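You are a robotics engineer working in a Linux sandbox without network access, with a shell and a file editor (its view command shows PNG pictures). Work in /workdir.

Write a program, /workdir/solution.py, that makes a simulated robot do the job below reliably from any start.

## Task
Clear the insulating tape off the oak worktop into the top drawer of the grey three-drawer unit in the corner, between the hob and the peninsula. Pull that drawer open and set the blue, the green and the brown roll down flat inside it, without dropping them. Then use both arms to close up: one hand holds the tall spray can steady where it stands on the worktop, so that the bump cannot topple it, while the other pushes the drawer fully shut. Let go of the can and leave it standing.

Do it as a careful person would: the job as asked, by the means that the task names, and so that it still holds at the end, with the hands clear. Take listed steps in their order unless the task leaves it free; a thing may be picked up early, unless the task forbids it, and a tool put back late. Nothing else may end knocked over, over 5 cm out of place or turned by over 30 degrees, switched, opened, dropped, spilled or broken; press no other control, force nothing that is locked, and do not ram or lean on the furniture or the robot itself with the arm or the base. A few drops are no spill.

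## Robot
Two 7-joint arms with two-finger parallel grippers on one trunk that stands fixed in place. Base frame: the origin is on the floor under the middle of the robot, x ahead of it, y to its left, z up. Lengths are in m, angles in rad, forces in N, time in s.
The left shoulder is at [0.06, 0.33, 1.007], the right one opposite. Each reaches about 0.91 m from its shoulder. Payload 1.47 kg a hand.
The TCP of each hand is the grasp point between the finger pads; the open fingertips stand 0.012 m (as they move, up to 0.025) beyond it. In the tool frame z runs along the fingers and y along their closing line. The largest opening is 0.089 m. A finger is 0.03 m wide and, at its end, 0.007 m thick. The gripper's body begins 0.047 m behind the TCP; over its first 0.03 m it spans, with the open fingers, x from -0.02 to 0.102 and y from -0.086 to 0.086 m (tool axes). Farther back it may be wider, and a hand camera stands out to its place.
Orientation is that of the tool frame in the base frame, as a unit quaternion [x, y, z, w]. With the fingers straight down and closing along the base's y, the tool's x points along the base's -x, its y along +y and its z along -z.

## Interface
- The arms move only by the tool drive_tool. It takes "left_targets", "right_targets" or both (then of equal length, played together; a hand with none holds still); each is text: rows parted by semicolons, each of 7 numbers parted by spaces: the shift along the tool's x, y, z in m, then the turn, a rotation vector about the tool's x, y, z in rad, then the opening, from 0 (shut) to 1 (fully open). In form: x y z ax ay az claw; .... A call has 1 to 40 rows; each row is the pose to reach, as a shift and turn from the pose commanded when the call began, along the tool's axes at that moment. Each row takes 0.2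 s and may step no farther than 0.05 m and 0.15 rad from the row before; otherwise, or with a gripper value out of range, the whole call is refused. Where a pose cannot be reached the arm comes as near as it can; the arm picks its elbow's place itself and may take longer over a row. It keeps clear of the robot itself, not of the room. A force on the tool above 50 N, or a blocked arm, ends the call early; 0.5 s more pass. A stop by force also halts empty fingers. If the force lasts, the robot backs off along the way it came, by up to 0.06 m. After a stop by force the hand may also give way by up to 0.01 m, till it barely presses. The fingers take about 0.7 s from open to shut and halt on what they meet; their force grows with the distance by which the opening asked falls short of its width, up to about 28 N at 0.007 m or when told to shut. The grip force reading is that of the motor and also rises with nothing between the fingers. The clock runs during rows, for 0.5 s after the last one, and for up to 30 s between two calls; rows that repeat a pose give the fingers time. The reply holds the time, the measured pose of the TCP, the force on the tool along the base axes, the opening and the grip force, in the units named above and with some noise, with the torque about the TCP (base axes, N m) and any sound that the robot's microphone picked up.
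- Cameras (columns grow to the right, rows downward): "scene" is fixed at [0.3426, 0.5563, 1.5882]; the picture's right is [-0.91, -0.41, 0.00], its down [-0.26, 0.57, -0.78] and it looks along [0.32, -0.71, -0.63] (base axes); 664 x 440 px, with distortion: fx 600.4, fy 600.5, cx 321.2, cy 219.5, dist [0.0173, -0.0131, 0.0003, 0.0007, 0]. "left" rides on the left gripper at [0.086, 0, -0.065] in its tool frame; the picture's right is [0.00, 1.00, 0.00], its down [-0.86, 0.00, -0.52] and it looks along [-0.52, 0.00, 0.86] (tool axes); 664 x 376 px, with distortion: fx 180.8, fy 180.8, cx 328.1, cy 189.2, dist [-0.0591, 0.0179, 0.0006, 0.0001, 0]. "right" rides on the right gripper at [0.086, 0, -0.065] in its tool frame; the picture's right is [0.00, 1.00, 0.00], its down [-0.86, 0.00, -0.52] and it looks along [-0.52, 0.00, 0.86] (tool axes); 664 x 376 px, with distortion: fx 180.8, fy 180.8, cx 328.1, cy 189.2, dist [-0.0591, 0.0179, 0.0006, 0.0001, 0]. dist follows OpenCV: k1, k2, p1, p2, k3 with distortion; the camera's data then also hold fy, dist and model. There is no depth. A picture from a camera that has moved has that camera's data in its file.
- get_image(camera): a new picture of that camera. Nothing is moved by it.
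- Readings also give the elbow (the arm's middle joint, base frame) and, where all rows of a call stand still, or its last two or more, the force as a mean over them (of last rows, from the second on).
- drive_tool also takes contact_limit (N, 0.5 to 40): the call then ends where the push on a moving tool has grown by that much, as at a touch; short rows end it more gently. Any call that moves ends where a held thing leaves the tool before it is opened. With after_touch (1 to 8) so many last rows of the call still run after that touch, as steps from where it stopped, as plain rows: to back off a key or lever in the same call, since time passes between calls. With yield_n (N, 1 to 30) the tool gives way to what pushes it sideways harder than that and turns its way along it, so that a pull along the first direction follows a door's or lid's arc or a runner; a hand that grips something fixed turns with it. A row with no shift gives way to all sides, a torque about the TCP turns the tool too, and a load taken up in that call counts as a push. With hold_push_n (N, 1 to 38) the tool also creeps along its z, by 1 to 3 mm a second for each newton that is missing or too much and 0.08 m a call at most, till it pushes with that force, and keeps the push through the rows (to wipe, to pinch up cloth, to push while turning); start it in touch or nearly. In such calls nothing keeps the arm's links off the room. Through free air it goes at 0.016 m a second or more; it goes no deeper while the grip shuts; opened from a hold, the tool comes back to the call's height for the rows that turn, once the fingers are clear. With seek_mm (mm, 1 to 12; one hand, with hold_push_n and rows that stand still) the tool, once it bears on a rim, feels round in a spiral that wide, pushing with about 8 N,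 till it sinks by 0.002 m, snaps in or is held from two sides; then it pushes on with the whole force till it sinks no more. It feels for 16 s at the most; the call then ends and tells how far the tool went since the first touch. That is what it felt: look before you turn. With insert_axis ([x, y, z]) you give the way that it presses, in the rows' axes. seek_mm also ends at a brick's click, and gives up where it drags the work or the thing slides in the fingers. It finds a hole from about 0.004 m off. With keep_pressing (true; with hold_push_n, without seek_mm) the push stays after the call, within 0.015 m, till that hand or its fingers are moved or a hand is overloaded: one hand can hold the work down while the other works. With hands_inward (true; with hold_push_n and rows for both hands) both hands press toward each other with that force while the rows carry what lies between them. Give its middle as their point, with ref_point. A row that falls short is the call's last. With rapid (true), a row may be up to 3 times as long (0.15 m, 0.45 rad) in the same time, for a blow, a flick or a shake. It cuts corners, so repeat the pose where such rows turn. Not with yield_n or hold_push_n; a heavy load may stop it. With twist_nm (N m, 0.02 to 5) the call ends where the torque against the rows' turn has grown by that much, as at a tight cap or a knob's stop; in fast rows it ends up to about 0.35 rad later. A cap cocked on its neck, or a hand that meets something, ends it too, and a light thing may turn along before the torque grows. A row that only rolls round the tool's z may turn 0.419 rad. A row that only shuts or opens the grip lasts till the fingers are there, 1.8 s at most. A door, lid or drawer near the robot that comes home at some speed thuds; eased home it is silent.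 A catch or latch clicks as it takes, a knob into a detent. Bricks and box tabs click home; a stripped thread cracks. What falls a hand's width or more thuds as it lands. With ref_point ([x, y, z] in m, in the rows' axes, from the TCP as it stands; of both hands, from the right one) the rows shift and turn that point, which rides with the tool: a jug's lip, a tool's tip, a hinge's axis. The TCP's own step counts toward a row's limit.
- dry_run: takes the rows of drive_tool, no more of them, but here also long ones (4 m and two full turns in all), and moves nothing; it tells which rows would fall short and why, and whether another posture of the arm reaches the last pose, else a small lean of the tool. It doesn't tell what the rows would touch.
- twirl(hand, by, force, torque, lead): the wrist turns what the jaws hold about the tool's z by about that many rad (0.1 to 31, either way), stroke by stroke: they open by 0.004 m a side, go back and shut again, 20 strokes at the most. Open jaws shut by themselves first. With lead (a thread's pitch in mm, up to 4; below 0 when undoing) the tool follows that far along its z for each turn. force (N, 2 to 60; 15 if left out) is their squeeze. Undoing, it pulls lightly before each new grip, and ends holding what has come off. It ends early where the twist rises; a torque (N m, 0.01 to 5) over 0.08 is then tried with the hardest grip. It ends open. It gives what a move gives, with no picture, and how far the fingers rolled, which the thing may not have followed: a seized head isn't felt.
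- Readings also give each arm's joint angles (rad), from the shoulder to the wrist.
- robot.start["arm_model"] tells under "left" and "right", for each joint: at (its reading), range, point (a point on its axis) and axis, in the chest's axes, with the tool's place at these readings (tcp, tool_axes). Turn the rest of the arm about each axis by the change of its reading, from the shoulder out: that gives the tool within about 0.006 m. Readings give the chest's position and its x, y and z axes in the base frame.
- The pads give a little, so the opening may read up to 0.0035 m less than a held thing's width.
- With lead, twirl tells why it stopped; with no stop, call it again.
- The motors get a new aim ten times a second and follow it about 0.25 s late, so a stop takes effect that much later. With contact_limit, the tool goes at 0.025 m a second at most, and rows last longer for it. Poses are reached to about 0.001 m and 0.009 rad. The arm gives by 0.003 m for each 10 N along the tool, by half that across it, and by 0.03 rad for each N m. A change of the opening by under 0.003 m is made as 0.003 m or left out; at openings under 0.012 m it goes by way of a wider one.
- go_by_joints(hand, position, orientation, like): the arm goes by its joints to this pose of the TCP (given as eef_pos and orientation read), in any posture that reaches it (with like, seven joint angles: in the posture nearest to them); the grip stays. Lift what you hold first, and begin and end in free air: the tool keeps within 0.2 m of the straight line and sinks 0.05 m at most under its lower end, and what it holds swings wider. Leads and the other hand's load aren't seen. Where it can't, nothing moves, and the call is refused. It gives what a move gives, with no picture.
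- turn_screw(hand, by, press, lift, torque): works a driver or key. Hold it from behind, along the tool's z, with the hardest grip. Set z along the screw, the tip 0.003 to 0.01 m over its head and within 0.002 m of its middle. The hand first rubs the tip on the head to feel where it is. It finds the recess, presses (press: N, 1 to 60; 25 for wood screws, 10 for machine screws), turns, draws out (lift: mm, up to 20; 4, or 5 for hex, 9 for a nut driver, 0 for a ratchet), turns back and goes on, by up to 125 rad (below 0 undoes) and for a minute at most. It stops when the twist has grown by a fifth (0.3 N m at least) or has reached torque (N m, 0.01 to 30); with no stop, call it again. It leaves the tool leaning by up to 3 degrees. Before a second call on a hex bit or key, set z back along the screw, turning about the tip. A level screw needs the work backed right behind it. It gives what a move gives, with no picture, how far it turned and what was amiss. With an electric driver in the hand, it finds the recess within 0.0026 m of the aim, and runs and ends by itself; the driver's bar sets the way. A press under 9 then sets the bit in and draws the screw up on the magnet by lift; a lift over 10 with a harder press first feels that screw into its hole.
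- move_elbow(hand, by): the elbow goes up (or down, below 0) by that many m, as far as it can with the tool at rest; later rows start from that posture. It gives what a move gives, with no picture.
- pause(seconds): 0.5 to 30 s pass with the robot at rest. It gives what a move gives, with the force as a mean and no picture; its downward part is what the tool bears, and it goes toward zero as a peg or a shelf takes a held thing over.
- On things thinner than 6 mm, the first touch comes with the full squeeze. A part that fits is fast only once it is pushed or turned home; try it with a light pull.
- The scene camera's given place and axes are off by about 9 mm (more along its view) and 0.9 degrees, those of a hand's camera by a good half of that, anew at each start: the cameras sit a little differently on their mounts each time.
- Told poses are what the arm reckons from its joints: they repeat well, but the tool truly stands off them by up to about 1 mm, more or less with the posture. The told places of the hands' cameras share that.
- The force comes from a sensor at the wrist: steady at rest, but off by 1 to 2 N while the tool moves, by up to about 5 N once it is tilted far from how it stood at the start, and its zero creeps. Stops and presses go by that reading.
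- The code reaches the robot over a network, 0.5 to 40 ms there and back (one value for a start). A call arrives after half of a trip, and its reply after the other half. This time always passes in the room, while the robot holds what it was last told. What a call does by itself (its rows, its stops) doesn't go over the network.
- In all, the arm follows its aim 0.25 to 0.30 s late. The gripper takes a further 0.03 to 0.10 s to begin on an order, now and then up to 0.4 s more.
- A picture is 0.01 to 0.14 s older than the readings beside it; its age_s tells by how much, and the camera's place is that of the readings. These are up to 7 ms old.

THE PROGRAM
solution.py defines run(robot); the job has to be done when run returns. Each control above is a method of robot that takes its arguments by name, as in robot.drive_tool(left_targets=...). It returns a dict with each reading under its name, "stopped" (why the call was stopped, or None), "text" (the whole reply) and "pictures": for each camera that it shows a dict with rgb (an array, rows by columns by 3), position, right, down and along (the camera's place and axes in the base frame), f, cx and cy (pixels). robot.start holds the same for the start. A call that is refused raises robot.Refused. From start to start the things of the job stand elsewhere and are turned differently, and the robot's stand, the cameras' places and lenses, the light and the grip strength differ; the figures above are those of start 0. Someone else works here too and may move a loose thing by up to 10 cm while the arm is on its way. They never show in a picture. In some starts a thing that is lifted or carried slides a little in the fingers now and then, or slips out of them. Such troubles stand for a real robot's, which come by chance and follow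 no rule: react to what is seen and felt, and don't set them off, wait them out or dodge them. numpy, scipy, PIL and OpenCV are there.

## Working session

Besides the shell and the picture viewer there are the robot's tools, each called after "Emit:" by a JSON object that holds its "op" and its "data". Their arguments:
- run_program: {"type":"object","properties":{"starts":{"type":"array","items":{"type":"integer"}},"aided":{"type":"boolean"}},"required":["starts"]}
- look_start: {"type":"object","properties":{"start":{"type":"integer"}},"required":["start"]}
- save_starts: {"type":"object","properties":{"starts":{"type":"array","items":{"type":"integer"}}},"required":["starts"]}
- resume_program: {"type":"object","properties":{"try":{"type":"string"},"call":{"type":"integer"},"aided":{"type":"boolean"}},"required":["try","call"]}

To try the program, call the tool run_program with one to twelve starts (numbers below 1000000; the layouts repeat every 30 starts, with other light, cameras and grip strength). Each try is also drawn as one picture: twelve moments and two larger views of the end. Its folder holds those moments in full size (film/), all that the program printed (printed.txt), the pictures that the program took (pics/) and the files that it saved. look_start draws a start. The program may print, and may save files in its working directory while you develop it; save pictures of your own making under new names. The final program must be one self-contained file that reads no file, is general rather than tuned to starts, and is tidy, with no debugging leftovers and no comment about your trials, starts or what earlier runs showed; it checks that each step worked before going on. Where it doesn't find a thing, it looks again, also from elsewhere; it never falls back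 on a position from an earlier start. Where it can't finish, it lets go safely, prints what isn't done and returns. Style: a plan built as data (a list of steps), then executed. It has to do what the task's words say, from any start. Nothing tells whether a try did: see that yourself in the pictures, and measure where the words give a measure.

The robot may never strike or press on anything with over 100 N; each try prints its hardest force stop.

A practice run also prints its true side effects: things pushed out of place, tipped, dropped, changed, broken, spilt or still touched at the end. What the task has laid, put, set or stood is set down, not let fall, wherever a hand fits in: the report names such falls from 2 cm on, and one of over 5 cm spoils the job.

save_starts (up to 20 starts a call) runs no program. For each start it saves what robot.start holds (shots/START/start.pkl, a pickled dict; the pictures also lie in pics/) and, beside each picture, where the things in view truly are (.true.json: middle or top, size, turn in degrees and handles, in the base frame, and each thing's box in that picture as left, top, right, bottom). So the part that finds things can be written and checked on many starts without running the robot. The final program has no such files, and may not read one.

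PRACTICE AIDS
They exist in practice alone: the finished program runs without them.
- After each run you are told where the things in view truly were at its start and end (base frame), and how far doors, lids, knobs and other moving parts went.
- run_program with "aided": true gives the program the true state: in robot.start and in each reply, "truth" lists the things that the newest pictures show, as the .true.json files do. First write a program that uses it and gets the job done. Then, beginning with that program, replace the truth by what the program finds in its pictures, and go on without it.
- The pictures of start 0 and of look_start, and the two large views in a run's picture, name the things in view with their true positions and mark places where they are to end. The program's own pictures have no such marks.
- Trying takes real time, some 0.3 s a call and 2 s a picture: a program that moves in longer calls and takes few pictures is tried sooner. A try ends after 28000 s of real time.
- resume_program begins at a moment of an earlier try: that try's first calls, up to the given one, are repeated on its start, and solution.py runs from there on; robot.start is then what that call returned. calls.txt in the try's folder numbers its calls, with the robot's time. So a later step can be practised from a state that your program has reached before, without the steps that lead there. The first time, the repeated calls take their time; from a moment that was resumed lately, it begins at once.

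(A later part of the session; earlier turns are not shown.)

```bash
cd /workdir; ls; cat mk.sh; cat p1_model.py
```

```text
base.py
dbg.py
ds.py
fake.py
ff.sh
kin0.py
m1.py
m2.py
m3.py
m4.py
m5.py
mk.sh
mont.py
old
p1_model.py
p2_motion.py
p3_truth.py
p4_job.py
pics
pm.py
runs
shots
solution.py
start0
summ.py
t1.py
t2.py
t3.py
t4.py
t5.py
t6.py
t7.py
t8.py
util.py
v
#!/bin/bash
# mk.sh truth|vision : debug build
(cat p1_model.py dbg.py p2_motion.py p3_$1.py; echo 'RECORD(Eyes)'; cat p4_job.py) > solution.py; python -c "import solution"
"""Clear three rolls of insulating tape into the corner drawer and shut it, steadying the spray can.

Every motion is first rehearsed on a model of the arm and the room; every place comes from the
cameras or from touch. Places on the counter are given as (in, left, up) from the knob of the
shut drawer: "in" points at the wall, "left" along the worktop toward the hob.
"""
from collections import namedtuple

import cv2
import numpy as np
from scipy import optimize
from scipy.sparse.csgraph import dijkstra
from scipy.spatial.transform import Rotation

HANDS = ("left", "right")
OTHER = {"left": "right", "right": "left"}
CAMERAS = (*HANDS, "scene")
ROLLS = ("blue", "green", "brown")
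TITLES = {"can": "spray can", **{name: name + " roll" for name in ROLLS}}
UP = np.array([0.0, 0.0, 1.0])
FULL_OPENING = 0.0889
HAND_CAMERA = np.array([0.086, 0.0, -0.065])

# Sizes of the furniture and the things, in metres.
WORKTOP_TOP, WORKTOP_UNDERSIDE, WORKTOP_EDGE, WORKTOP_DEPTH = 0.910, 0.870, 0.006, 0.60
PENINSULA_EDGE, HOB_EDGE = -0.32, 0.41
KNOB_HEIGHT, KNOB_RADIUS = 0.779, 0.017
PANEL_FACE, PANEL_BACK, PANEL_TOP, PANEL_HALF_WIDTH = 0.030, 0.052, 0.868, 0.272
DRAWER_FLOOR, DRAWER_RIM, DRAWER_FRONT, DRAWER_HALF_WIDTH = 0.728, 0.826, 0.062, 0.222
ROLL_RADIUS, ROLL_HOLE, ROLL_HEIGHT = 0.031, 0.016, 0.019
CAN_RADIUS, CAN_HEIGHT, CAN_LID = 0.033, 0.199, 0.147

# Boxes (name, low corner, high corner) in counter coordinates; the drawer's ride with it.
FIXED_BOXES = [
    ("worktop", (WORKTOP_EDGE, -1.0, WORKTOP_UNDERSIDE), (0.7, 2.0, WORKTOP_TOP)),
    ("hob", (0.05, HOB_EDGE, WORKTOP_UNDERSIDE), (0.56, 1.0, WORKTOP_TOP + 0.012)),
    ("peninsula", (-2.0, -1.2, 0.0), (0.7, PENINSULA_EDGE + 0.005, WORKTOP_TOP)),
    ("peninsula knobs", (-0.75, -1.2, 0.74), (-0.35, PENINSULA_EDGE + 0.025, 0.84)),
    ("left cupboards", (PANEL_FACE, 0.25, 0.0), (0.7, 2.0, WORKTOP_UNDERSIDE)),
    ("left knobs", (-0.01, 0.48, 0.0), (0.7, 2.0, 0.83)),
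    ("corner post", (PANEL_FACE, -0.4, 0.0), (0.7, -0.25, WORKTOP_UNDERSIDE)),
    ("lower drawers", (PANEL_FACE, -0.3, 0.0), (0.7, 0.3, 0.69)),
    ("lower knobs", (-0.01, -0.02, 0.0), (0.7, 0.02, 0.63)),
    ("wall", (WORKTOP_DEPTH, -2.0, 0.0), (1.0, 2.0, 3.0)),
    ("wall cupboards", (0.26, -1.0, 1.345), (1.0, 2.0, 3.0)),
]
UNSEEN_CAN = ("unseen can", (WORKTOP_EDGE, -1.0, WORKTOP_TOP), (0.7, 2.0, WORKTOP_TOP + CAN_HEIGHT))
DRAWER_BOXES = [
    ("knob", (-0.008, -KNOB_RADIUS, KNOB_HEIGHT - KNOB_RADIUS),
     (PANEL_FACE, KNOB_RADIUS, KNOB_HEIGHT + KNOB_RADIUS)),
    ("panel", (PANEL_FACE, -PANEL_HALF_WIDTH, 0.69), (PANEL_BACK, PANEL_HALF_WIDTH, PANEL_TOP)),
    ("front wall", (PANEL_BACK - 0.006, -0.255, 0.70), (DRAWER_FRONT, 0.255, DRAWER_RIM)),
    ("left wall", (PANEL_BACK, DRAWER_HALF_WIDTH, 0.70), (0.52, 0.255, DRAWER_RIM)),
    ("right wall", (PANEL_BACK, -0.255, 0.70), (0.52, -DRAWER_HALF_WIDTH, DRAWER_RIM)),
    ("floor", (PANEL_BACK, -0.255, 0.69), (0.52, 0.255, DRAWER_FLOOR)),
]
# The robot's own stand, in the base frame.
PLATE_FRONT, PLATE_HALF_WIDTH = 0.162, 0.465
STAND_BOXES = [
    ("plate", (-0.14, -PLATE_HALF_WIDTH, 0.0), (PLATE_FRONT, PLATE_HALF_WIDTH, 0.742)),
    ("mast", (-0.14, -0.04, 0.0), (-0.06, 0.04, 2.0)),
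]

# Balls (link, x, y, z, radius) that cover the upright right arm, from its shoulder.
ARM_BALLS = np.array([
    (0, 0, 0, -0.235, 0.066), (0, 0, 0, -0.15, 0.055), (0, 0, 0, -0.08, 0.058),
    (1, 0, 0.045, 0, 0.072), (1, 0, -0.045, 0, 0.072),
    (2, 0, 0.04, 0.09, 0.066), (2, 0, -0.04, 0.09, 0.066), (2, 0, 0, 0.16, 0.052),
    (3, 0.02, 0, 0.23, 0.054), (3, 0.0525, 0.015, 0.293, 0.060), (3, 0.0525, -0.055, 0.293, 0.064),
    (4, 0.015, -0.065, 0.335, 0.056), (4, -0.025, -0.06, 0.37, 0.055), (4, -0.025, 0, 0.37, 0.052),
    (4, -0.025, 0, 0.42, 0.047), (4, -0.025, 0, 0.46, 0.047),
    (5, -0.025, -0.01, 0.50, 0.046), (5, -0.025, -0.04, 0.535, 0.043), (5, -0.025, -0.053, 0.57, 0.041),
    (5, -0.025, -0.053, 0.60, 0.041), (5, -0.025, -0.048, 0.6355, 0.045),
    (6, -0.025, -0.015, 0.6355, 0.043), (6, -0.025, 0.015, 0.6355, 0.045), (6, -0.06, 0.005, 0.63, 0.047),
    (6, -0.101, 0, 0.625, 0.047), (6, -0.101, 0, 0.665, 0.043), (6, -0.101, 0, 0.70, 0.043),
    (6, -0.06, 0, 0.672, 0.036), (7, -0.101, 0.044, 0.72, 0.020),
])
# Balls (x, y, z, radius) in the tool frame that cover the gripper's body and its camera.
PALM_BALLS = np.array(
    [(0, y, -0.066, 0.022) for y in (-0.032, -0.011, 0.011, 0.032)]
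    + [(x, y, -0.056, 0.011) for x in (-0.011, 0.011) for y in (-0.042, 0.042)]
    + [(0, y, -0.09, 0.030) for y in (-0.023, 0, 0.023)]
    + [(0, -0.012, -0.12, 0.038), (0, 0.012, -0.12, 0.038), (0, 0, -0.15, 0.042)]
    + [(-0.054, y, z, 0.009) for y in (-0.009, 0.009) for z in (-0.087, -0.115)]
    + [(-0.045, 0, -0.101, 0.018), (0.088, 0, -0.072, 0.025), (0.06, 0, -0.095, 0.014)])
ARM_MARGIN, PALM_MARGIN, FINGER_MARGIN = 0.010, 0.004, 0.002
AMPLE = 0.03  # room beyond the margins that counts as plenty

# A straight move of the tool; p, R, width and out (the drawer's travel) hold one entry per
# candidate. touch names what the fingers, and the roll held at this tool-frame pose, may touch.
Leg = namedtuple("Leg", "p R width touch out held", defaults=((), None, None))
# An upright cylinder in the base frame, and the distance to keep from it.
Post = namedtuple("Post", "xy radius bottom top margin")


class Trouble(Exception):
    """A step could not be done."""


def attitude(heading, tilt, roll=0.0):
    """Tool axes for fingers that lean from straight down toward a heading; roll 0 has the camera on top."""
    angles = np.stack(np.broadcast_arrays(heading, np.pi - np.asarray(tilt), np.pi + np.asarray(roll)), -1)
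    return Rotation.from_euler("ZYZ", angles).as_matrix()


def level(heading):
    """The level unit vector of a heading."""
    return np.stack([np.cos(heading), np.sin(heading), np.zeros_like(heading)], -1)


def about_up(angle):
    """The turn about the vertical by an angle."""
    return Rotation.from_rotvec(np.asarray(angle)[..., None] * UP).as_matrix()


def length(vectors):
    return np.linalg.norm(vectors, axis=-1)


def turn_between(R0, R1):
    """The rotation vector, in base axes, that takes R0 to R1."""
    return Rotation.from_matrix(R1 @ np.swapaxes(R0, -1, -2)).as_rotvec()


def fingertip(width):
    """How far the fingertips stand beyond the TCP at an opening."""
    return np.sqrt(0.055 ** 2 - (np.asarray(width) / 2 - 0.009) ** 2) - 0.030


def tip_reach(width, R, direction):
    """How far the foremost corner of a fingertip lies from the TCP along a direction."""
    along = direction @ R
    return (0.015 * np.abs(along[..., 0]) + (np.asarray(width) / 2 + 0.007) * np.abs(along[..., 1])
            + fingertip(width) * along[..., 2])


def finger_balls(width):
    """Balls (x, y, z, radius) that cover both fingers, one set per opening."""
    half, tip = width / 2, fingertip(width)
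    knuckle = 0.041 + 0.74 * half
    one = [(x, half + 0.0035, tip - 0.0035, 0.004) for x in (-0.0115, 0, 0.0115)]
    one += [(x, half + 0.005, tip - 0.016, 0.007) for x in (-0.009, 0.009)]
    one += [(x, half + 0.007, tip - 0.031, 0.009) for x in (-0.007, 0.007)]
    one += [(0, half + 0.008, tip - 0.047, 0.014), (0, (half + knuckle) / 2 + 0.004, tip - 0.062, 0.013),
            (0, knuckle, -0.040 - 0.78 * half, 0.013), (0, knuckle / 2 + 0.022, -0.064 - 0.48 * half, 0.011)]
    balls = np.stack([np.stack(np.broadcast_arrays(*ball), -1) for ball in one], -2)
    return np.concatenate([balls, balls * (1, -1, 1, 1)], -2)


def hand_balls(p, R, width, held=None):
    """Centres, padded radii and a mask of the parts that grip, for a batch of tool poses."""
    count = len(p)
    parts = [np.broadcast_to(PALM_BALLS + (0, 0, 0, PALM_MARGIN), (count,) + PALM_BALLS.shape)]
    fingers = finger_balls(np.broadcast_to(width, count).astype(float)) + (0, 0, 0, FINGER_MARGIN)
    parts.append(fingers)
    if held is not None:
        middle, axes = held
        rim = middle + (ROLL_RADIUS - 0.009) * level(np.arange(12) * np.pi / 6) @ axes.T
        parts.append(np.broadcast_to(np.c_[rim, np.full(12, 0.0095 + FINGER_MARGIN)], (count, 12, 4)))
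    balls = np.concatenate(parts, 1)
    centres = p[:, None] + balls[..., :3] @ np.swapaxes(R, 1, 2)
    return centres, balls[0, :, 3], np.arange(balls.shape[1]) >= len(PALM_BALLS)


def ball_gap(centres, radii, others, other_radii):
    """The least gap between two sets of balls, for each entry of a batch."""
    a, b = centres.astype(np.float32), others.astype(np.float32)
    square = (a * a).sum(-1)[..., None] + (b * b).sum(-1)[..., None, :] - 2 * a @ np.swapaxes(b, -1, -2)
    gaps = np.sqrt(np.maximum(square, 0)) - (radii[:, None] + other_radii).astype(np.float32)
    return gaps.min((-1, -2))


class Arm:
    """Kinematics of one arm, for batches of joint angles."""

    def __init__(self, start, hand):
        model = start["arm_model"][hand]
        chest, origin = np.array(start["chest axes"]).T, np.array(start["chest position"])
        self.limits = np.array(model["range"])
        self.side = 1.0 if hand == "left" else -1.0
        self.set_axes(np.array(model["point"]) @ chest.T + origin, np.array(model["axis"]) @ chest.T)
        self.tool_p = chest @ model["tcp"] + origin
        self.tool_R = Rotation.from_matrix(chest @ np.array(model["tool_axes"]).T).as_matrix()
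        # Restate the model for the upright arm, so that joint readings can be used as they are.
        upright = self.links(-np.array([model["at"]]))
        tool_p, tool_R = self.tool(upright)
        points, axes = self.joints(upright)
        self.tool_p, self.tool_R = tool_p[0], tool_R[0]
        self.set_axes(points[0], axes[0])
        self.shoulder = self.points[0]
        self.ball_links = ARM_BALLS[:, 0].astype(int)
        self.ball_places = self.shoulder + ARM_BALLS[:, 1:4] * (1, -self.side, 1)

    def set_axes(self, points, axes):
        self.points, self.axes = points, axes / length(axes)[:, None]
        self.cross = np.cross(np.eye(3), self.axes[:, None])

    def links(self, q):
        """The turn and shift of each link, from the base to the hand."""
        sin, cos = np.sin(q)[..., None, None], np.cos(q)[..., None, None]
        own = np.eye(3) + sin * self.cross + (1 - cos) * (self.cross @ self.cross)
        own_shift = self.points[..., None] - own @ self.points[..., None]
        turns, shifts = [np.broadcast_to(np.eye(3), (len(q), 3, 3))], [np.zeros((len(q), 3, 1))]
        for joint in range(7):
            shifts.append(shifts[-1] + turns[-1] @ own_shift[:, joint])
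            turns.append(turns[-1] @ own[:, joint])
        return np.stack(turns, 1), np.stack(shifts, 1)[..., 0]

    def tool(self, links):
        turns, shifts = links
        return turns[:, 7] @ self.tool_p + shifts[:, 7], turns[:, 7] @ self.tool_R

    def joints(self, links):
        turns, shifts = links[0][:, :7], links[1][:, :7]
        return np.einsum("njab,jb->nja", turns, self.points) + shifts, np.einsum("njab,jb->nja", turns, self.axes)

    def pose(self, q):
        return self.tool(self.links(q))

    def step(self, q, p, R, damping):
        """One least joint move toward the poses, as the robot makes it, and the miss before that move."""
        links = self.links(q)
        (now_p, now_R), (points, axes) = self.tool(links), self.joints(links)
        jacobian = np.concatenate([np.cross(axes, now_p[:, None] - points), 0.3 * axes], -1)
        miss = np.concatenate([p - now_p, 0.3 * turn_between(now_R, R)], -1)
        pull = np.linalg.solve(np.swapaxes(jacobian, 1, 2) @ jacobian + damping * np.eye(6), miss[..., None])
        move = (jacobian @ pull)[..., 0]
        return q + move / np.maximum(1, np.abs(move).max(1, keepdims=True) / 0.5), length(miss)

    def solve(self, p, R, rng):
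        """A random elbow-up posture for each pose, and whether it reaches that pose."""
        low, high = (-1.0, -0.7, -1.3, 0.8, -2.8, -1.0, -2.8), (1.0, 1.2, 1.3, 2.6, 2.8, 2.0, 2.8)
        q = rng.uniform(low, high, (len(p), 7))
        q[:, 0] -= self.side * np.arctan2(p[:, 1] - self.shoulder[1], p[:, 0] - self.shoulder[0])
        for damping in np.geomspace(1e-2, 1e-5, 30):
            q, miss = self.step(q, p, R, damping)
            q = (q + np.pi) % (2 * np.pi) - np.pi
            q[:, 3] = np.clip(np.abs(q[:, 3]), 0.5, 3.1)
        return q, (miss < 5e-4) & (self.slack(q) > 0)

    def slack(self, q):
        """How far a posture stays from the joint limits and from the stretched arm."""
        return np.minimum(np.minimum(q - self.limits[:, 0], self.limits[:, 1] - q).min(-1) - 0.10, q[..., 3] - 0.58)

    def balls(self, q, width, held=None):
        """Centres, padded radii and a mask of the parts that grip: the arm's balls, then the hand's."""
        turns, shifts = links = self.links(q)
        arm = np.einsum("nsab,sb->nsa", turns[:, self.ball_links], self.ball_places) + shifts[:, self.ball_links]
        centres, radii, grips = hand_balls(*self.tool(links), width, held)
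        return (np.concatenate([arm, centres], 1), np.r_[ARM_BALLS[:, 4] + ARM_MARGIN, radii],
                np.r_[np.zeros(len(ARM_BALLS), bool), grips])

    def self_gap(self, centres, radii):
        """The least gap between far and near parts of the arm itself."""
        link = np.r_[self.ball_links, np.full(len(radii) - len(ARM_BALLS), 8)]
        pairs = ((link >= 6, link <= 2, 0.0), ((link == 4) | (link == 5), link <= 1, 0.015),
                 (link == 8, (link == 3) | (link == 4), 0.0))
        return np.min([ball_gap(centres[:, a], radii[a], centres[:, b], radii[b]) + spare
                       for a, b, spare in pairs], 0)


class Room:
    """Where the counter, its drawer and the loose things are believed to be."""

    def __init__(self, origin, heading):
        self.place(origin, heading)
        self.out = 0.0   # how far the drawer stands out
        self.posts = {}  # loose things by name

    def place(self, origin, heading):
        self.origin, self.heading = np.array([origin[0], origin[1], 0.0]), heading
        self.axes = about_up(heading)
        self.inward = self.axes[:, 0]

    def point(self, inward, left, up):
        return self.origin + np.stack(np.broadcast_arrays(inward, left, up), -1) @ self.axes.T

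    def local(self, p):
        return (p - self.origin) @ self.axes

    def gap(self, centres, radii, grips, touch=(), out=None):
        """The least gap between the balls and the room (at most AMPLE), for each entry of a batch."""
        out = np.broadcast_to(self.out if out is None else out, len(centres))
        local = self.local(centres)
        fixed = FIXED_BOXES if "can" in self.posts else FIXED_BOXES + [UNSEEN_CAN]
        least = np.full(len(centres), AMPLE)
        for points, boxes, posts in ((centres, STAND_BOXES, self.posts), (local, fixed, {}),
                                     (local + out[:, None, None] * (1, 0, 0), DRAWER_BOXES, {})):
            points = points.astype(np.float32)
            low, high = points.min(0), points.max(0)
            solids = [(name, np.array(a), np.array(b), 0.0, 0.0) for name, a, b in boxes]
            solids += [(name, np.r_[post.xy, post.bottom], np.r_[post.xy, post.top], post.radius, post.margin)
                       for name, post in posts.items()]
            for name, a, b, radius, margin in solids:
                near = length(np.maximum(0, np.maximum(a - high, low - b))) < radii + radius + margin + AMPLE
                if name in touch:
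                    near &= ~grips
                    margin = 0.0
                if near.any():
                    beyond = np.maximum(0, np.maximum(a - points[:, near], points[:, near] - b))
                    aside = np.maximum(0, np.hypot(beyond[..., 0], beyond[..., 1]) - radius)
                    least = np.minimum(least, (np.hypot(aside, beyond[..., 2]) - radii[near]).min(1) - margin)
        return least
```

```bash
cd /workdir; cat p2_motion.py; cat p3_truth.py; cat dbg.py
```

```text
# A rehearsed motion: the posture it begins in, its legs, the posture it ends in, its cost and its sequel.
Option = namedtuple("Option", "hand q legs q_end cost then", defaults=(None,))
JOINT_SWEEP = np.array([0.8, 0.8, 0.5, 0.6, 0.3, 0.3, 0.12])  # about how far the arm moves per radian


def select(leg, index):
    """The leg of some candidates out of a batch."""
    def part(value, dims):
        return value[index] if np.ndim(value) > dims else value
    return leg._replace(p=part(leg.p, 1), R=part(leg.R, 2), width=part(leg.width, 0), out=part(leg.out, 0))


def tightness(gap):
    """The cost of passing close to something."""
    return 2.0 * (1 - gap / AMPLE) ** 3


class Body:
    """The robot with its latest readings: rehearses motions on the model and makes them."""

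    def __init__(self, robot):
        self.robot, self.state, self.room = robot, dict(robot.start), None
        self.arms = {hand: Arm(robot.start, hand) for hand in HANDS}
        self.aims = {hand: self.pose(hand) for hand in HANDS}
        self.openings = {hand: self.width(hand) for hand in HANDS}
        self.held = dict.fromkeys(HANDS)
        self.rng = np.random.default_rng(0)

    def q(self, hand):
        return np.array(self.state[hand + "_joint angles"])

    def pose(self, hand):
        return np.array(self.state[hand + "_eef_pos"]), Rotation.from_quat(self.state[hand + "_orientation"]).as_matrix()

    def width(self, hand):
        return float(np.clip(self.state[hand + "_opening"], 0, FULL_OPENING))

    def holds(self, hand, radius):
        """Whether the fingers, told to shut, stand on something round of this size."""
        return -0.008 < self.width(hand) - 2 * radius < 0.005

    def nearest_hands(self, place):
        return sorted(HANDS, key=lambda hand: length(self.arms[hand].shoulder[:2] - place[:2]))

    def balls(self, hand):
        centres, radii, _ = self.arms[hand].balls(self.q(hand)[None], self.width(hand), self.held[hand])
        return centres[0], radii

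    # Rehearsing

    def gap(self, hand, q, width, touch=(), out=None, held=None):
        """The least gap to the room, the arm itself and the other arm, for a batch of postures."""
        centres, radii, grips = self.arms[hand].balls(q, width, held)
        least = self.arms[hand].self_gap(centres, radii)
        centres, radii, grips = centres[:, 5:], radii[5:], grips[5:]
        others, other_radii = self.balls(OTHER[hand])
        beyond = np.maximum(0, np.maximum(centres.min((0, 1)) - others, others - centres.max((0, 1))))
        near = length(beyond) < other_radii + radii.max() + AMPLE
        if near.any():
            least = np.minimum(least, ball_gap(centres, radii, others[near], other_radii[near]) - 0.01)
        return np.minimum(least, self.room.gap(centres, radii, grips, touch, out))

    def rehearse(self, hand, q, legs, spare=0.0):
        """Follow the legs from each posture: the least gap on each leg (below 0 if it fails) and the end postures."""
        arm, q = self.arms[hand], q.copy()
        gaps, out = np.full((len(q), len(legs)), -1.0), np.full(len(q), self.room.out)
        alive = np.arange(len(q))
        for number, leg in enumerate(legs):
            leg, now, track = select(leg, alive), q[alive], []
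            p0, R0 = arm.pose(now)
            shift, turn = leg.p - p0, turn_between(R0, leg.R)
            count = int(max(length(shift).max() / 0.012, length(turn).max() / 0.06)) + 1
            shares, smooth = np.arange(1, count + 1) / count, np.ones(len(now), bool)
            for share in shares:
                p, R, before = p0 + share * shift, Rotation.from_rotvec(share * turn).as_matrix() @ R0, now
                for _ in range(2):
                    now, miss = arm.step(now, p, R, 1e-5)
                smooth &= (miss < 0.004) & (np.abs(now - before).max(1) < 0.25)
                smooth &= arm.slack(now) > np.minimum(0, arm.slack(q[alive]) - 0.02)
                track.append(now)
            out_end = out[alive] if leg.out is None else leg.out
            outs = out[alive] + shares[:, None] * (out_end - out[alive])
            q[alive], out[alive] = now, out_end
            widths = np.broadcast_to(leg.width, outs.shape)
            if smooth.any():
                along = self.gap(hand, np.array(track)[:, smooth].reshape(-1, 7), widths[:, smooth].ravel(),
                                 leg.touch, outs[:, smooth].ravel(), leg.held)
                gaps[alive[smooth], number] = along.reshape(count, -1).min(0) + spare
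            alive = alive[gaps[alive, number] >= 0]
            if not len(alive):
                break
        return gaps, q

    def sift(self, hand, legs, cost):
        """The candidates whose corner poses are in reach and leave the hand clear, the best first."""
        index, cost, out = np.arange(len(cost)), np.array(cost, float), None
        for leg in legs:
            out = out if leg.out is None else leg.out
            leg = select(leg._replace(out=out), index)
            p, R = np.broadcast_to(leg.p, (len(index), 3)), np.broadcast_to(leg.R, (len(index), 3, 3))
            wrist = np.einsum("na,nab->nb", self.arms[hand].shoulder - p, R) + (0, 0, 0.247)
            gap = self.room.gap(*hand_balls(p, R, leg.width, leg.held), leg.touch, leg.out)
            cost[index] += tightness(gap) / len(legs)
            index = index[(gap >= 0) & (np.hypot(np.hypot(wrist[:, 0], wrist[:, 1]) - 0.076, wrist[:, 2]) < 0.6465)]
            if not len(index):
                break
        return index[np.argsort(cost[index])]

    def options(self, hand, legs, cost, start=None, batch=300, batches=6):
        """Rehearse a batch of candidate motions and return those that work, the cheapest first.

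        They begin in the posture start or, without one, in any posture at the first leg's pose.
        """
        arm, found = self.arms[hand], []
        order = self.sift(hand, legs, cost)
        if start is None and len(order):
            order = np.resize(order, max(len(order), 2 * batch))
        for first in range(0, min(len(order), batch * batches), batch):
            stride = max(1, len(order) // (batch * batches)) if first else 1
            index = order[first::stride][:batch]
            if start is None:
                entry = select(legs[0], index)
                q, reached = arm.solve(np.broadcast_to(entry.p, (len(index), 3)), entry.R, self.rng)
                q, index = q[reached], index[reached]
            else:
                q = np.tile(start, (len(index), 1))
            if not len(index):
                continue
            gaps, q_end = self.rehearse(hand, q, [select(leg, index) for leg in legs])
            total = cost[index] + (tightness(gaps.min(1)) + tightness(gaps).mean(1)) / 2
            total += 0.25 * length((q - self.q(hand)) * JOINT_SWEEP) + 0.1 * length((q_end - q) * JOINT_SWEEP)
            total += 0.5 * (1 - np.minimum(0.3, np.minimum(arm.slack(q), arm.slack(q_end))) / 0.3) ** 2
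            found += [Option(hand, q[k], [select(leg, index[k]) for leg in legs], q_end[k], total[k])
                      for k in np.flatnonzero(gaps.min(1) >= 0)]
            if len(found) >= 20:
                break
        return sorted(found, key=lambda option: option.cost)

    def route(self, hand, goal, width):
        """Postures between which the joints can run straight from here to the goal, or None."""
        arm, start, held = self.arms[hand], self.q(hand), self.held[hand]
        ends = np.array([start, goal])
        end_gaps = self.gap(hand, ends, width, held=held)

        def clear(a, b, wanted):
            q = np.linspace(a, b, int(np.abs(b - a) @ JOINT_SWEEP / 0.025) + 2)
            away = np.abs(q[:, None] - ends) @ JOINT_SWEEP
            needed = np.minimum(wanted, (end_gaps - 0.002 + 0.05 * away).min(1))
            return (self.gap(hand, q, width, held=held) >= needed).all()

        for wanted, spread in ((0.025, 0.3), (0.02, 0.6), (0.008, 0.5), (0.008, 1.0)):
            shares = np.clip(self.rng.uniform(-0.3, 1.3, (400, 1)), 0, 1)
            q = start + shares * (goal - start) + self.rng.normal(0, spread, (400, 7)) * self.rng.uniform(0.2, 1, (400, 1))
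            q = np.r_[ends, q[(arm.slack(q) > 0) & (self.gap(hand, q, width, held=held) > wanted)]]
            weights = length((q[:, None] - q) * np.maximum(JOINT_SWEEP, 0.3)) ** 1.1 + 0.15
            checked = set()
            for _ in range(250):
                before, path = dijkstra(weights, indices=0, return_predecessors=True)[1], [1]
                while before[path[-1]] >= 0:
                    path.append(before[path[-1]])
                if path[-1] != 0:
                    break
                for a, b in zip(path, path[1:]):
                    if (a, b) not in checked and not clear(q[a], q[b], wanted):
                        weights[a, b] = weights[b, a] = np.inf
                        break
                    checked.add((a, b))
                else:
                    return list(q[path[::-1]])
        return None

    # Moving

    def note(self, reply, hand, aim=None):
        """Keep the readings, and the pose that the hand is now told to hold."""
        self.state.update(reply)
        p, R = self.pose(hand)
        if aim is not None and not reply["stopped"] and length(aim[0] - p) < 0.004:
            p, R = (p + aim[0]) / 2, Rotation.from_rotvec(turn_between(R, aim[1]) / 2).as_matrix() @ R
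        self.aims[hand] = (p, R)
        DBG(self, reply, hand, aim)
        return not reply["stopped"]

    def drive(self, hand, steps, aim, **feel):
        opening = np.clip(self.openings[hand] / FULL_OPENING, 0, 1)
        rows = ";".join(" ".join(f"{value:.5f}" for value in (*step, opening)) for step in steps)
        reply = self.robot.drive_tool(**{hand + "_targets": rows}, **feel)
        return self.note(reply, hand, None if "yield_n" in feel else aim)

    def line(self, hand, p, R=None, speed=0.12, **feel):
        """Move straight to a pose, easing in and out. False if the move was stopped."""
        p0, R0 = self.aims[hand]
        R = R0 if R is None else R
        step = np.r_[p - p0, turn_between(R0, R)].reshape(2, 3) @ R0
        count = int(min(39, max(length(step[0]) / speed, length(step[1]) / 0.45) / 0.2)) + 1
        shares = np.arange(1, count + 1) / count
        if "contact_limit" not in feel:
            shares -= 0.07 * np.sin(2 * np.pi * shares)
        return self.drive(hand, shares[:, None] * step.ravel(), (p, R), **feel)

    def grip(self, hand, width, rows=1, **feel):
        """Drive the fingers to an opening; returns the opening reached."""
        self.openings[hand] = width
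        self.drive(hand, np.zeros((rows, 6)), self.aims[hand], **feel)
        return self.width(hand)

    def hop(self, hand, goal, depth=0):
        """Run the joints straight to a posture, in parts short enough to keep the tool near a line."""
        arm = self.arms[hand]
        q = np.linspace(self.q(hand), goal, 11)
        p, R = arm.pose(q)
        bow, sag = length(p - np.linspace(p[0], p[-1], 11)).max(), min(p[0, 2], p[-1, 2]) - p[:, 2].min()
        if depth < 4 and (bow > 0.08 or sag > 0.025 or np.abs(q[-1] - q[0]).max() > 1.6):
            return self.hop(hand, q[5], depth + 1) and self.hop(hand, goal, depth + 1)
        try:
            reply = self.robot.go_by_joints(hand=hand, position=p[-1].tolist(), like=goal.tolist(),
                                            orientation=Rotation.from_matrix(R[-1]).as_quat().tolist())
        except self.robot.Refused:
            LOGF("hop refused")
            return False
        return self.note(reply, hand, (p[-1], R[-1])) and np.abs(self.q(hand) - goal).max() < 0.4

    def travel(self, hand, goal, width):
        """Go round whatever is in the way to a posture."""
        path = self.route(hand, goal, max(width, self.width(hand)))
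        if path is None:
            return False
        if self.held[hand] is None and abs(width - self.width(hand)) > 0.003:
            self.grip(hand, width)
        return all(np.abs(q - self.q(hand)).max() < 0.02 or self.hop(hand, q) for q in path[1:])


class Eyes:
    def __init__(self, robot, body):
        self.robot, self.body, self.seen = robot, body, set()
        self.truth = robot.start["truth"]; self.mapped = False
    def find_counter(self):
        d = [t for t in self.truth if t["name"] == "upper corner drawer" and "axis" in t][0]
        return Room(d["handles"][0], np.arctan2(-d["axis"][1], -d["axis"][0]))
    def look(self, cameras=CAMERAS, tag=""):
        room = self.body.room; self.seen = set()
        for camera in cameras:
            self.truth = self.robot.get_image(camera=camera)["truth"]
            DBGPIC(self.body, camera, tag, self.truth)
            for t in self.truth:
                name = t["name"].split()[0]
                if "insulating" in t["name"] and "centre" in t and not any(h is not None for h in self.body.held.values()):
                    floor = WORKTOP_TOP if t["centre"][2] > 0.9 else DRAWER_FLOOR
                    if floor == WORKTOP_TOP or self.mapped:
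                        self.expect(name, np.array(t["centre"][:2]), floor); self.seen.add(name)
                if t["name"] == "spray can":
                    room.posts["can"] = Post(np.array(t["centre"][:2]), CAN_RADIUS, WORKTOP_TOP, WORKTOP_TOP + CAN_HEIGHT, 0.012); self.seen.add("can")
                if t["name"] == "tape measure":
                    room.posts["tape"] = Post(np.array(t["centre"][:2]), 0.04, WORKTOP_TOP, WORKTOP_TOP + 0.07, 0.01)
    def expect(self, name, xy, floor):
        self.body.room.posts[name] = Post(xy, ROLL_RADIUS, floor, floor + ROLL_HEIGHT, 0.003)
    def forget(self, name):
        self.body.room.posts.pop(name, None)
        if name not in ROLLS: self.mapped = False
    def see_knob(self, hand):
        self.look((hand,), "knob"); return True
    def feel_counter(self, deeper):
        room = self.body.room; room.place(room.origin + deeper * room.inward, room.heading)
    def see_drawer(self):
        self.look(tag="out")
    def see_held(self, hand, name):
        self.look((hand,), "held"); return 0.0
    def map_drawer(self, hand):
        self.look((hand,), "drawer"); self.mapped = True
        for k, t in enumerate(self.truth):
            if t["name"].startswith("roll of"):
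                self.body.room.posts[k] = Post(np.array(t["centre"][:2]), t["size"][0] / 2, DRAWER_FLOOR, DRAWER_FLOOR + 0.027, 0.003)
        return True


import pickle as _pk, time as _tm
_T0=_tm.time(); _CALLS=[]; _DEPTH=[0]
def LOGF(s):
    with open('trace.txt','a') as f: f.write(f'[{_tm.time()-_T0:5.0f}] {s}\n')
def DBG(body, r, h, aim):
    p=np.array(r[h+'_eef_pos']);loc=body.room.local(p) if body.room else p
    LOGF(f"{h[0]} t{r['time']} loc{np.round(loc,3).tolist()} e{'' if aim is None else np.round(1000*(p-aim[0]),1).tolist()} F{r[h+'_contact_force']} w{r[h+'_opening']} q{np.round(r[h+'_joint angles'],2).tolist()} {(r['stopped'] or '')[:150]} {[l for l in r['text'].splitlines() if 'sound' in l or 'heard' in l] or ''}")
def DBGPIC(*a): pass
def RECORD(cls):
    init=cls.__init__
    class Spy:
        def __init__(s,robot): s.robot=robot; s.start=robot.start
        def get_image(s,camera):
            r=s.robot.get_image(camera=camera); _CALLS[-1]['pics'].append((camera,r.get('truth'))); return r
    def new_init(self,robot,body):
        _pk.dump({k:v for k,v in robot.start.items() if k!='pictures'},open('start.pkl','wb')); init(self,Spy(robot),body)
    cls.__init__=new_init
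    def wrap(name,f):
        def g(self,*a,**k):
            b=self.body
            if not _DEPTH[0]:
                _CALLS.append(dict(method=name,args=a,pics=[],state={k:v for k,v in b.state.items() if k not in('pictures','truth','text','arm_model')},out=b.room.out if b.room else 0,held=dict(b.held),
                    origin=(b.room.origin,b.room.heading) if b.room else None))
            _DEPTH[0]+=1
            try: r=f(self,*a,**k)
            finally: _DEPTH[0]-=1
            if not _DEPTH[0]:
                _pk.dump(_CALLS,open('calls.pkl','wb'))
                if b.room: LOGF(f"   eyes#{len(_CALLS)-1} {name} {a if name!='expect' else a[0]} -> {r} seen {sorted(map(str,self.seen))} out {b.room.out:.3f} "+' '.join(f"{n}{np.round(b.room.local(np.r_[p.xy,0])[:2],3).tolist()}" for n,p in b.room.posts.items() if n in TITLES))
            return r
        return g
    for name in ('find_counter','look','expect','forget','see_knob','feel_counter','see_drawer','see_held','map_drawer'): setattr(cls,name,wrap(name,getattr(cls,name)))
```

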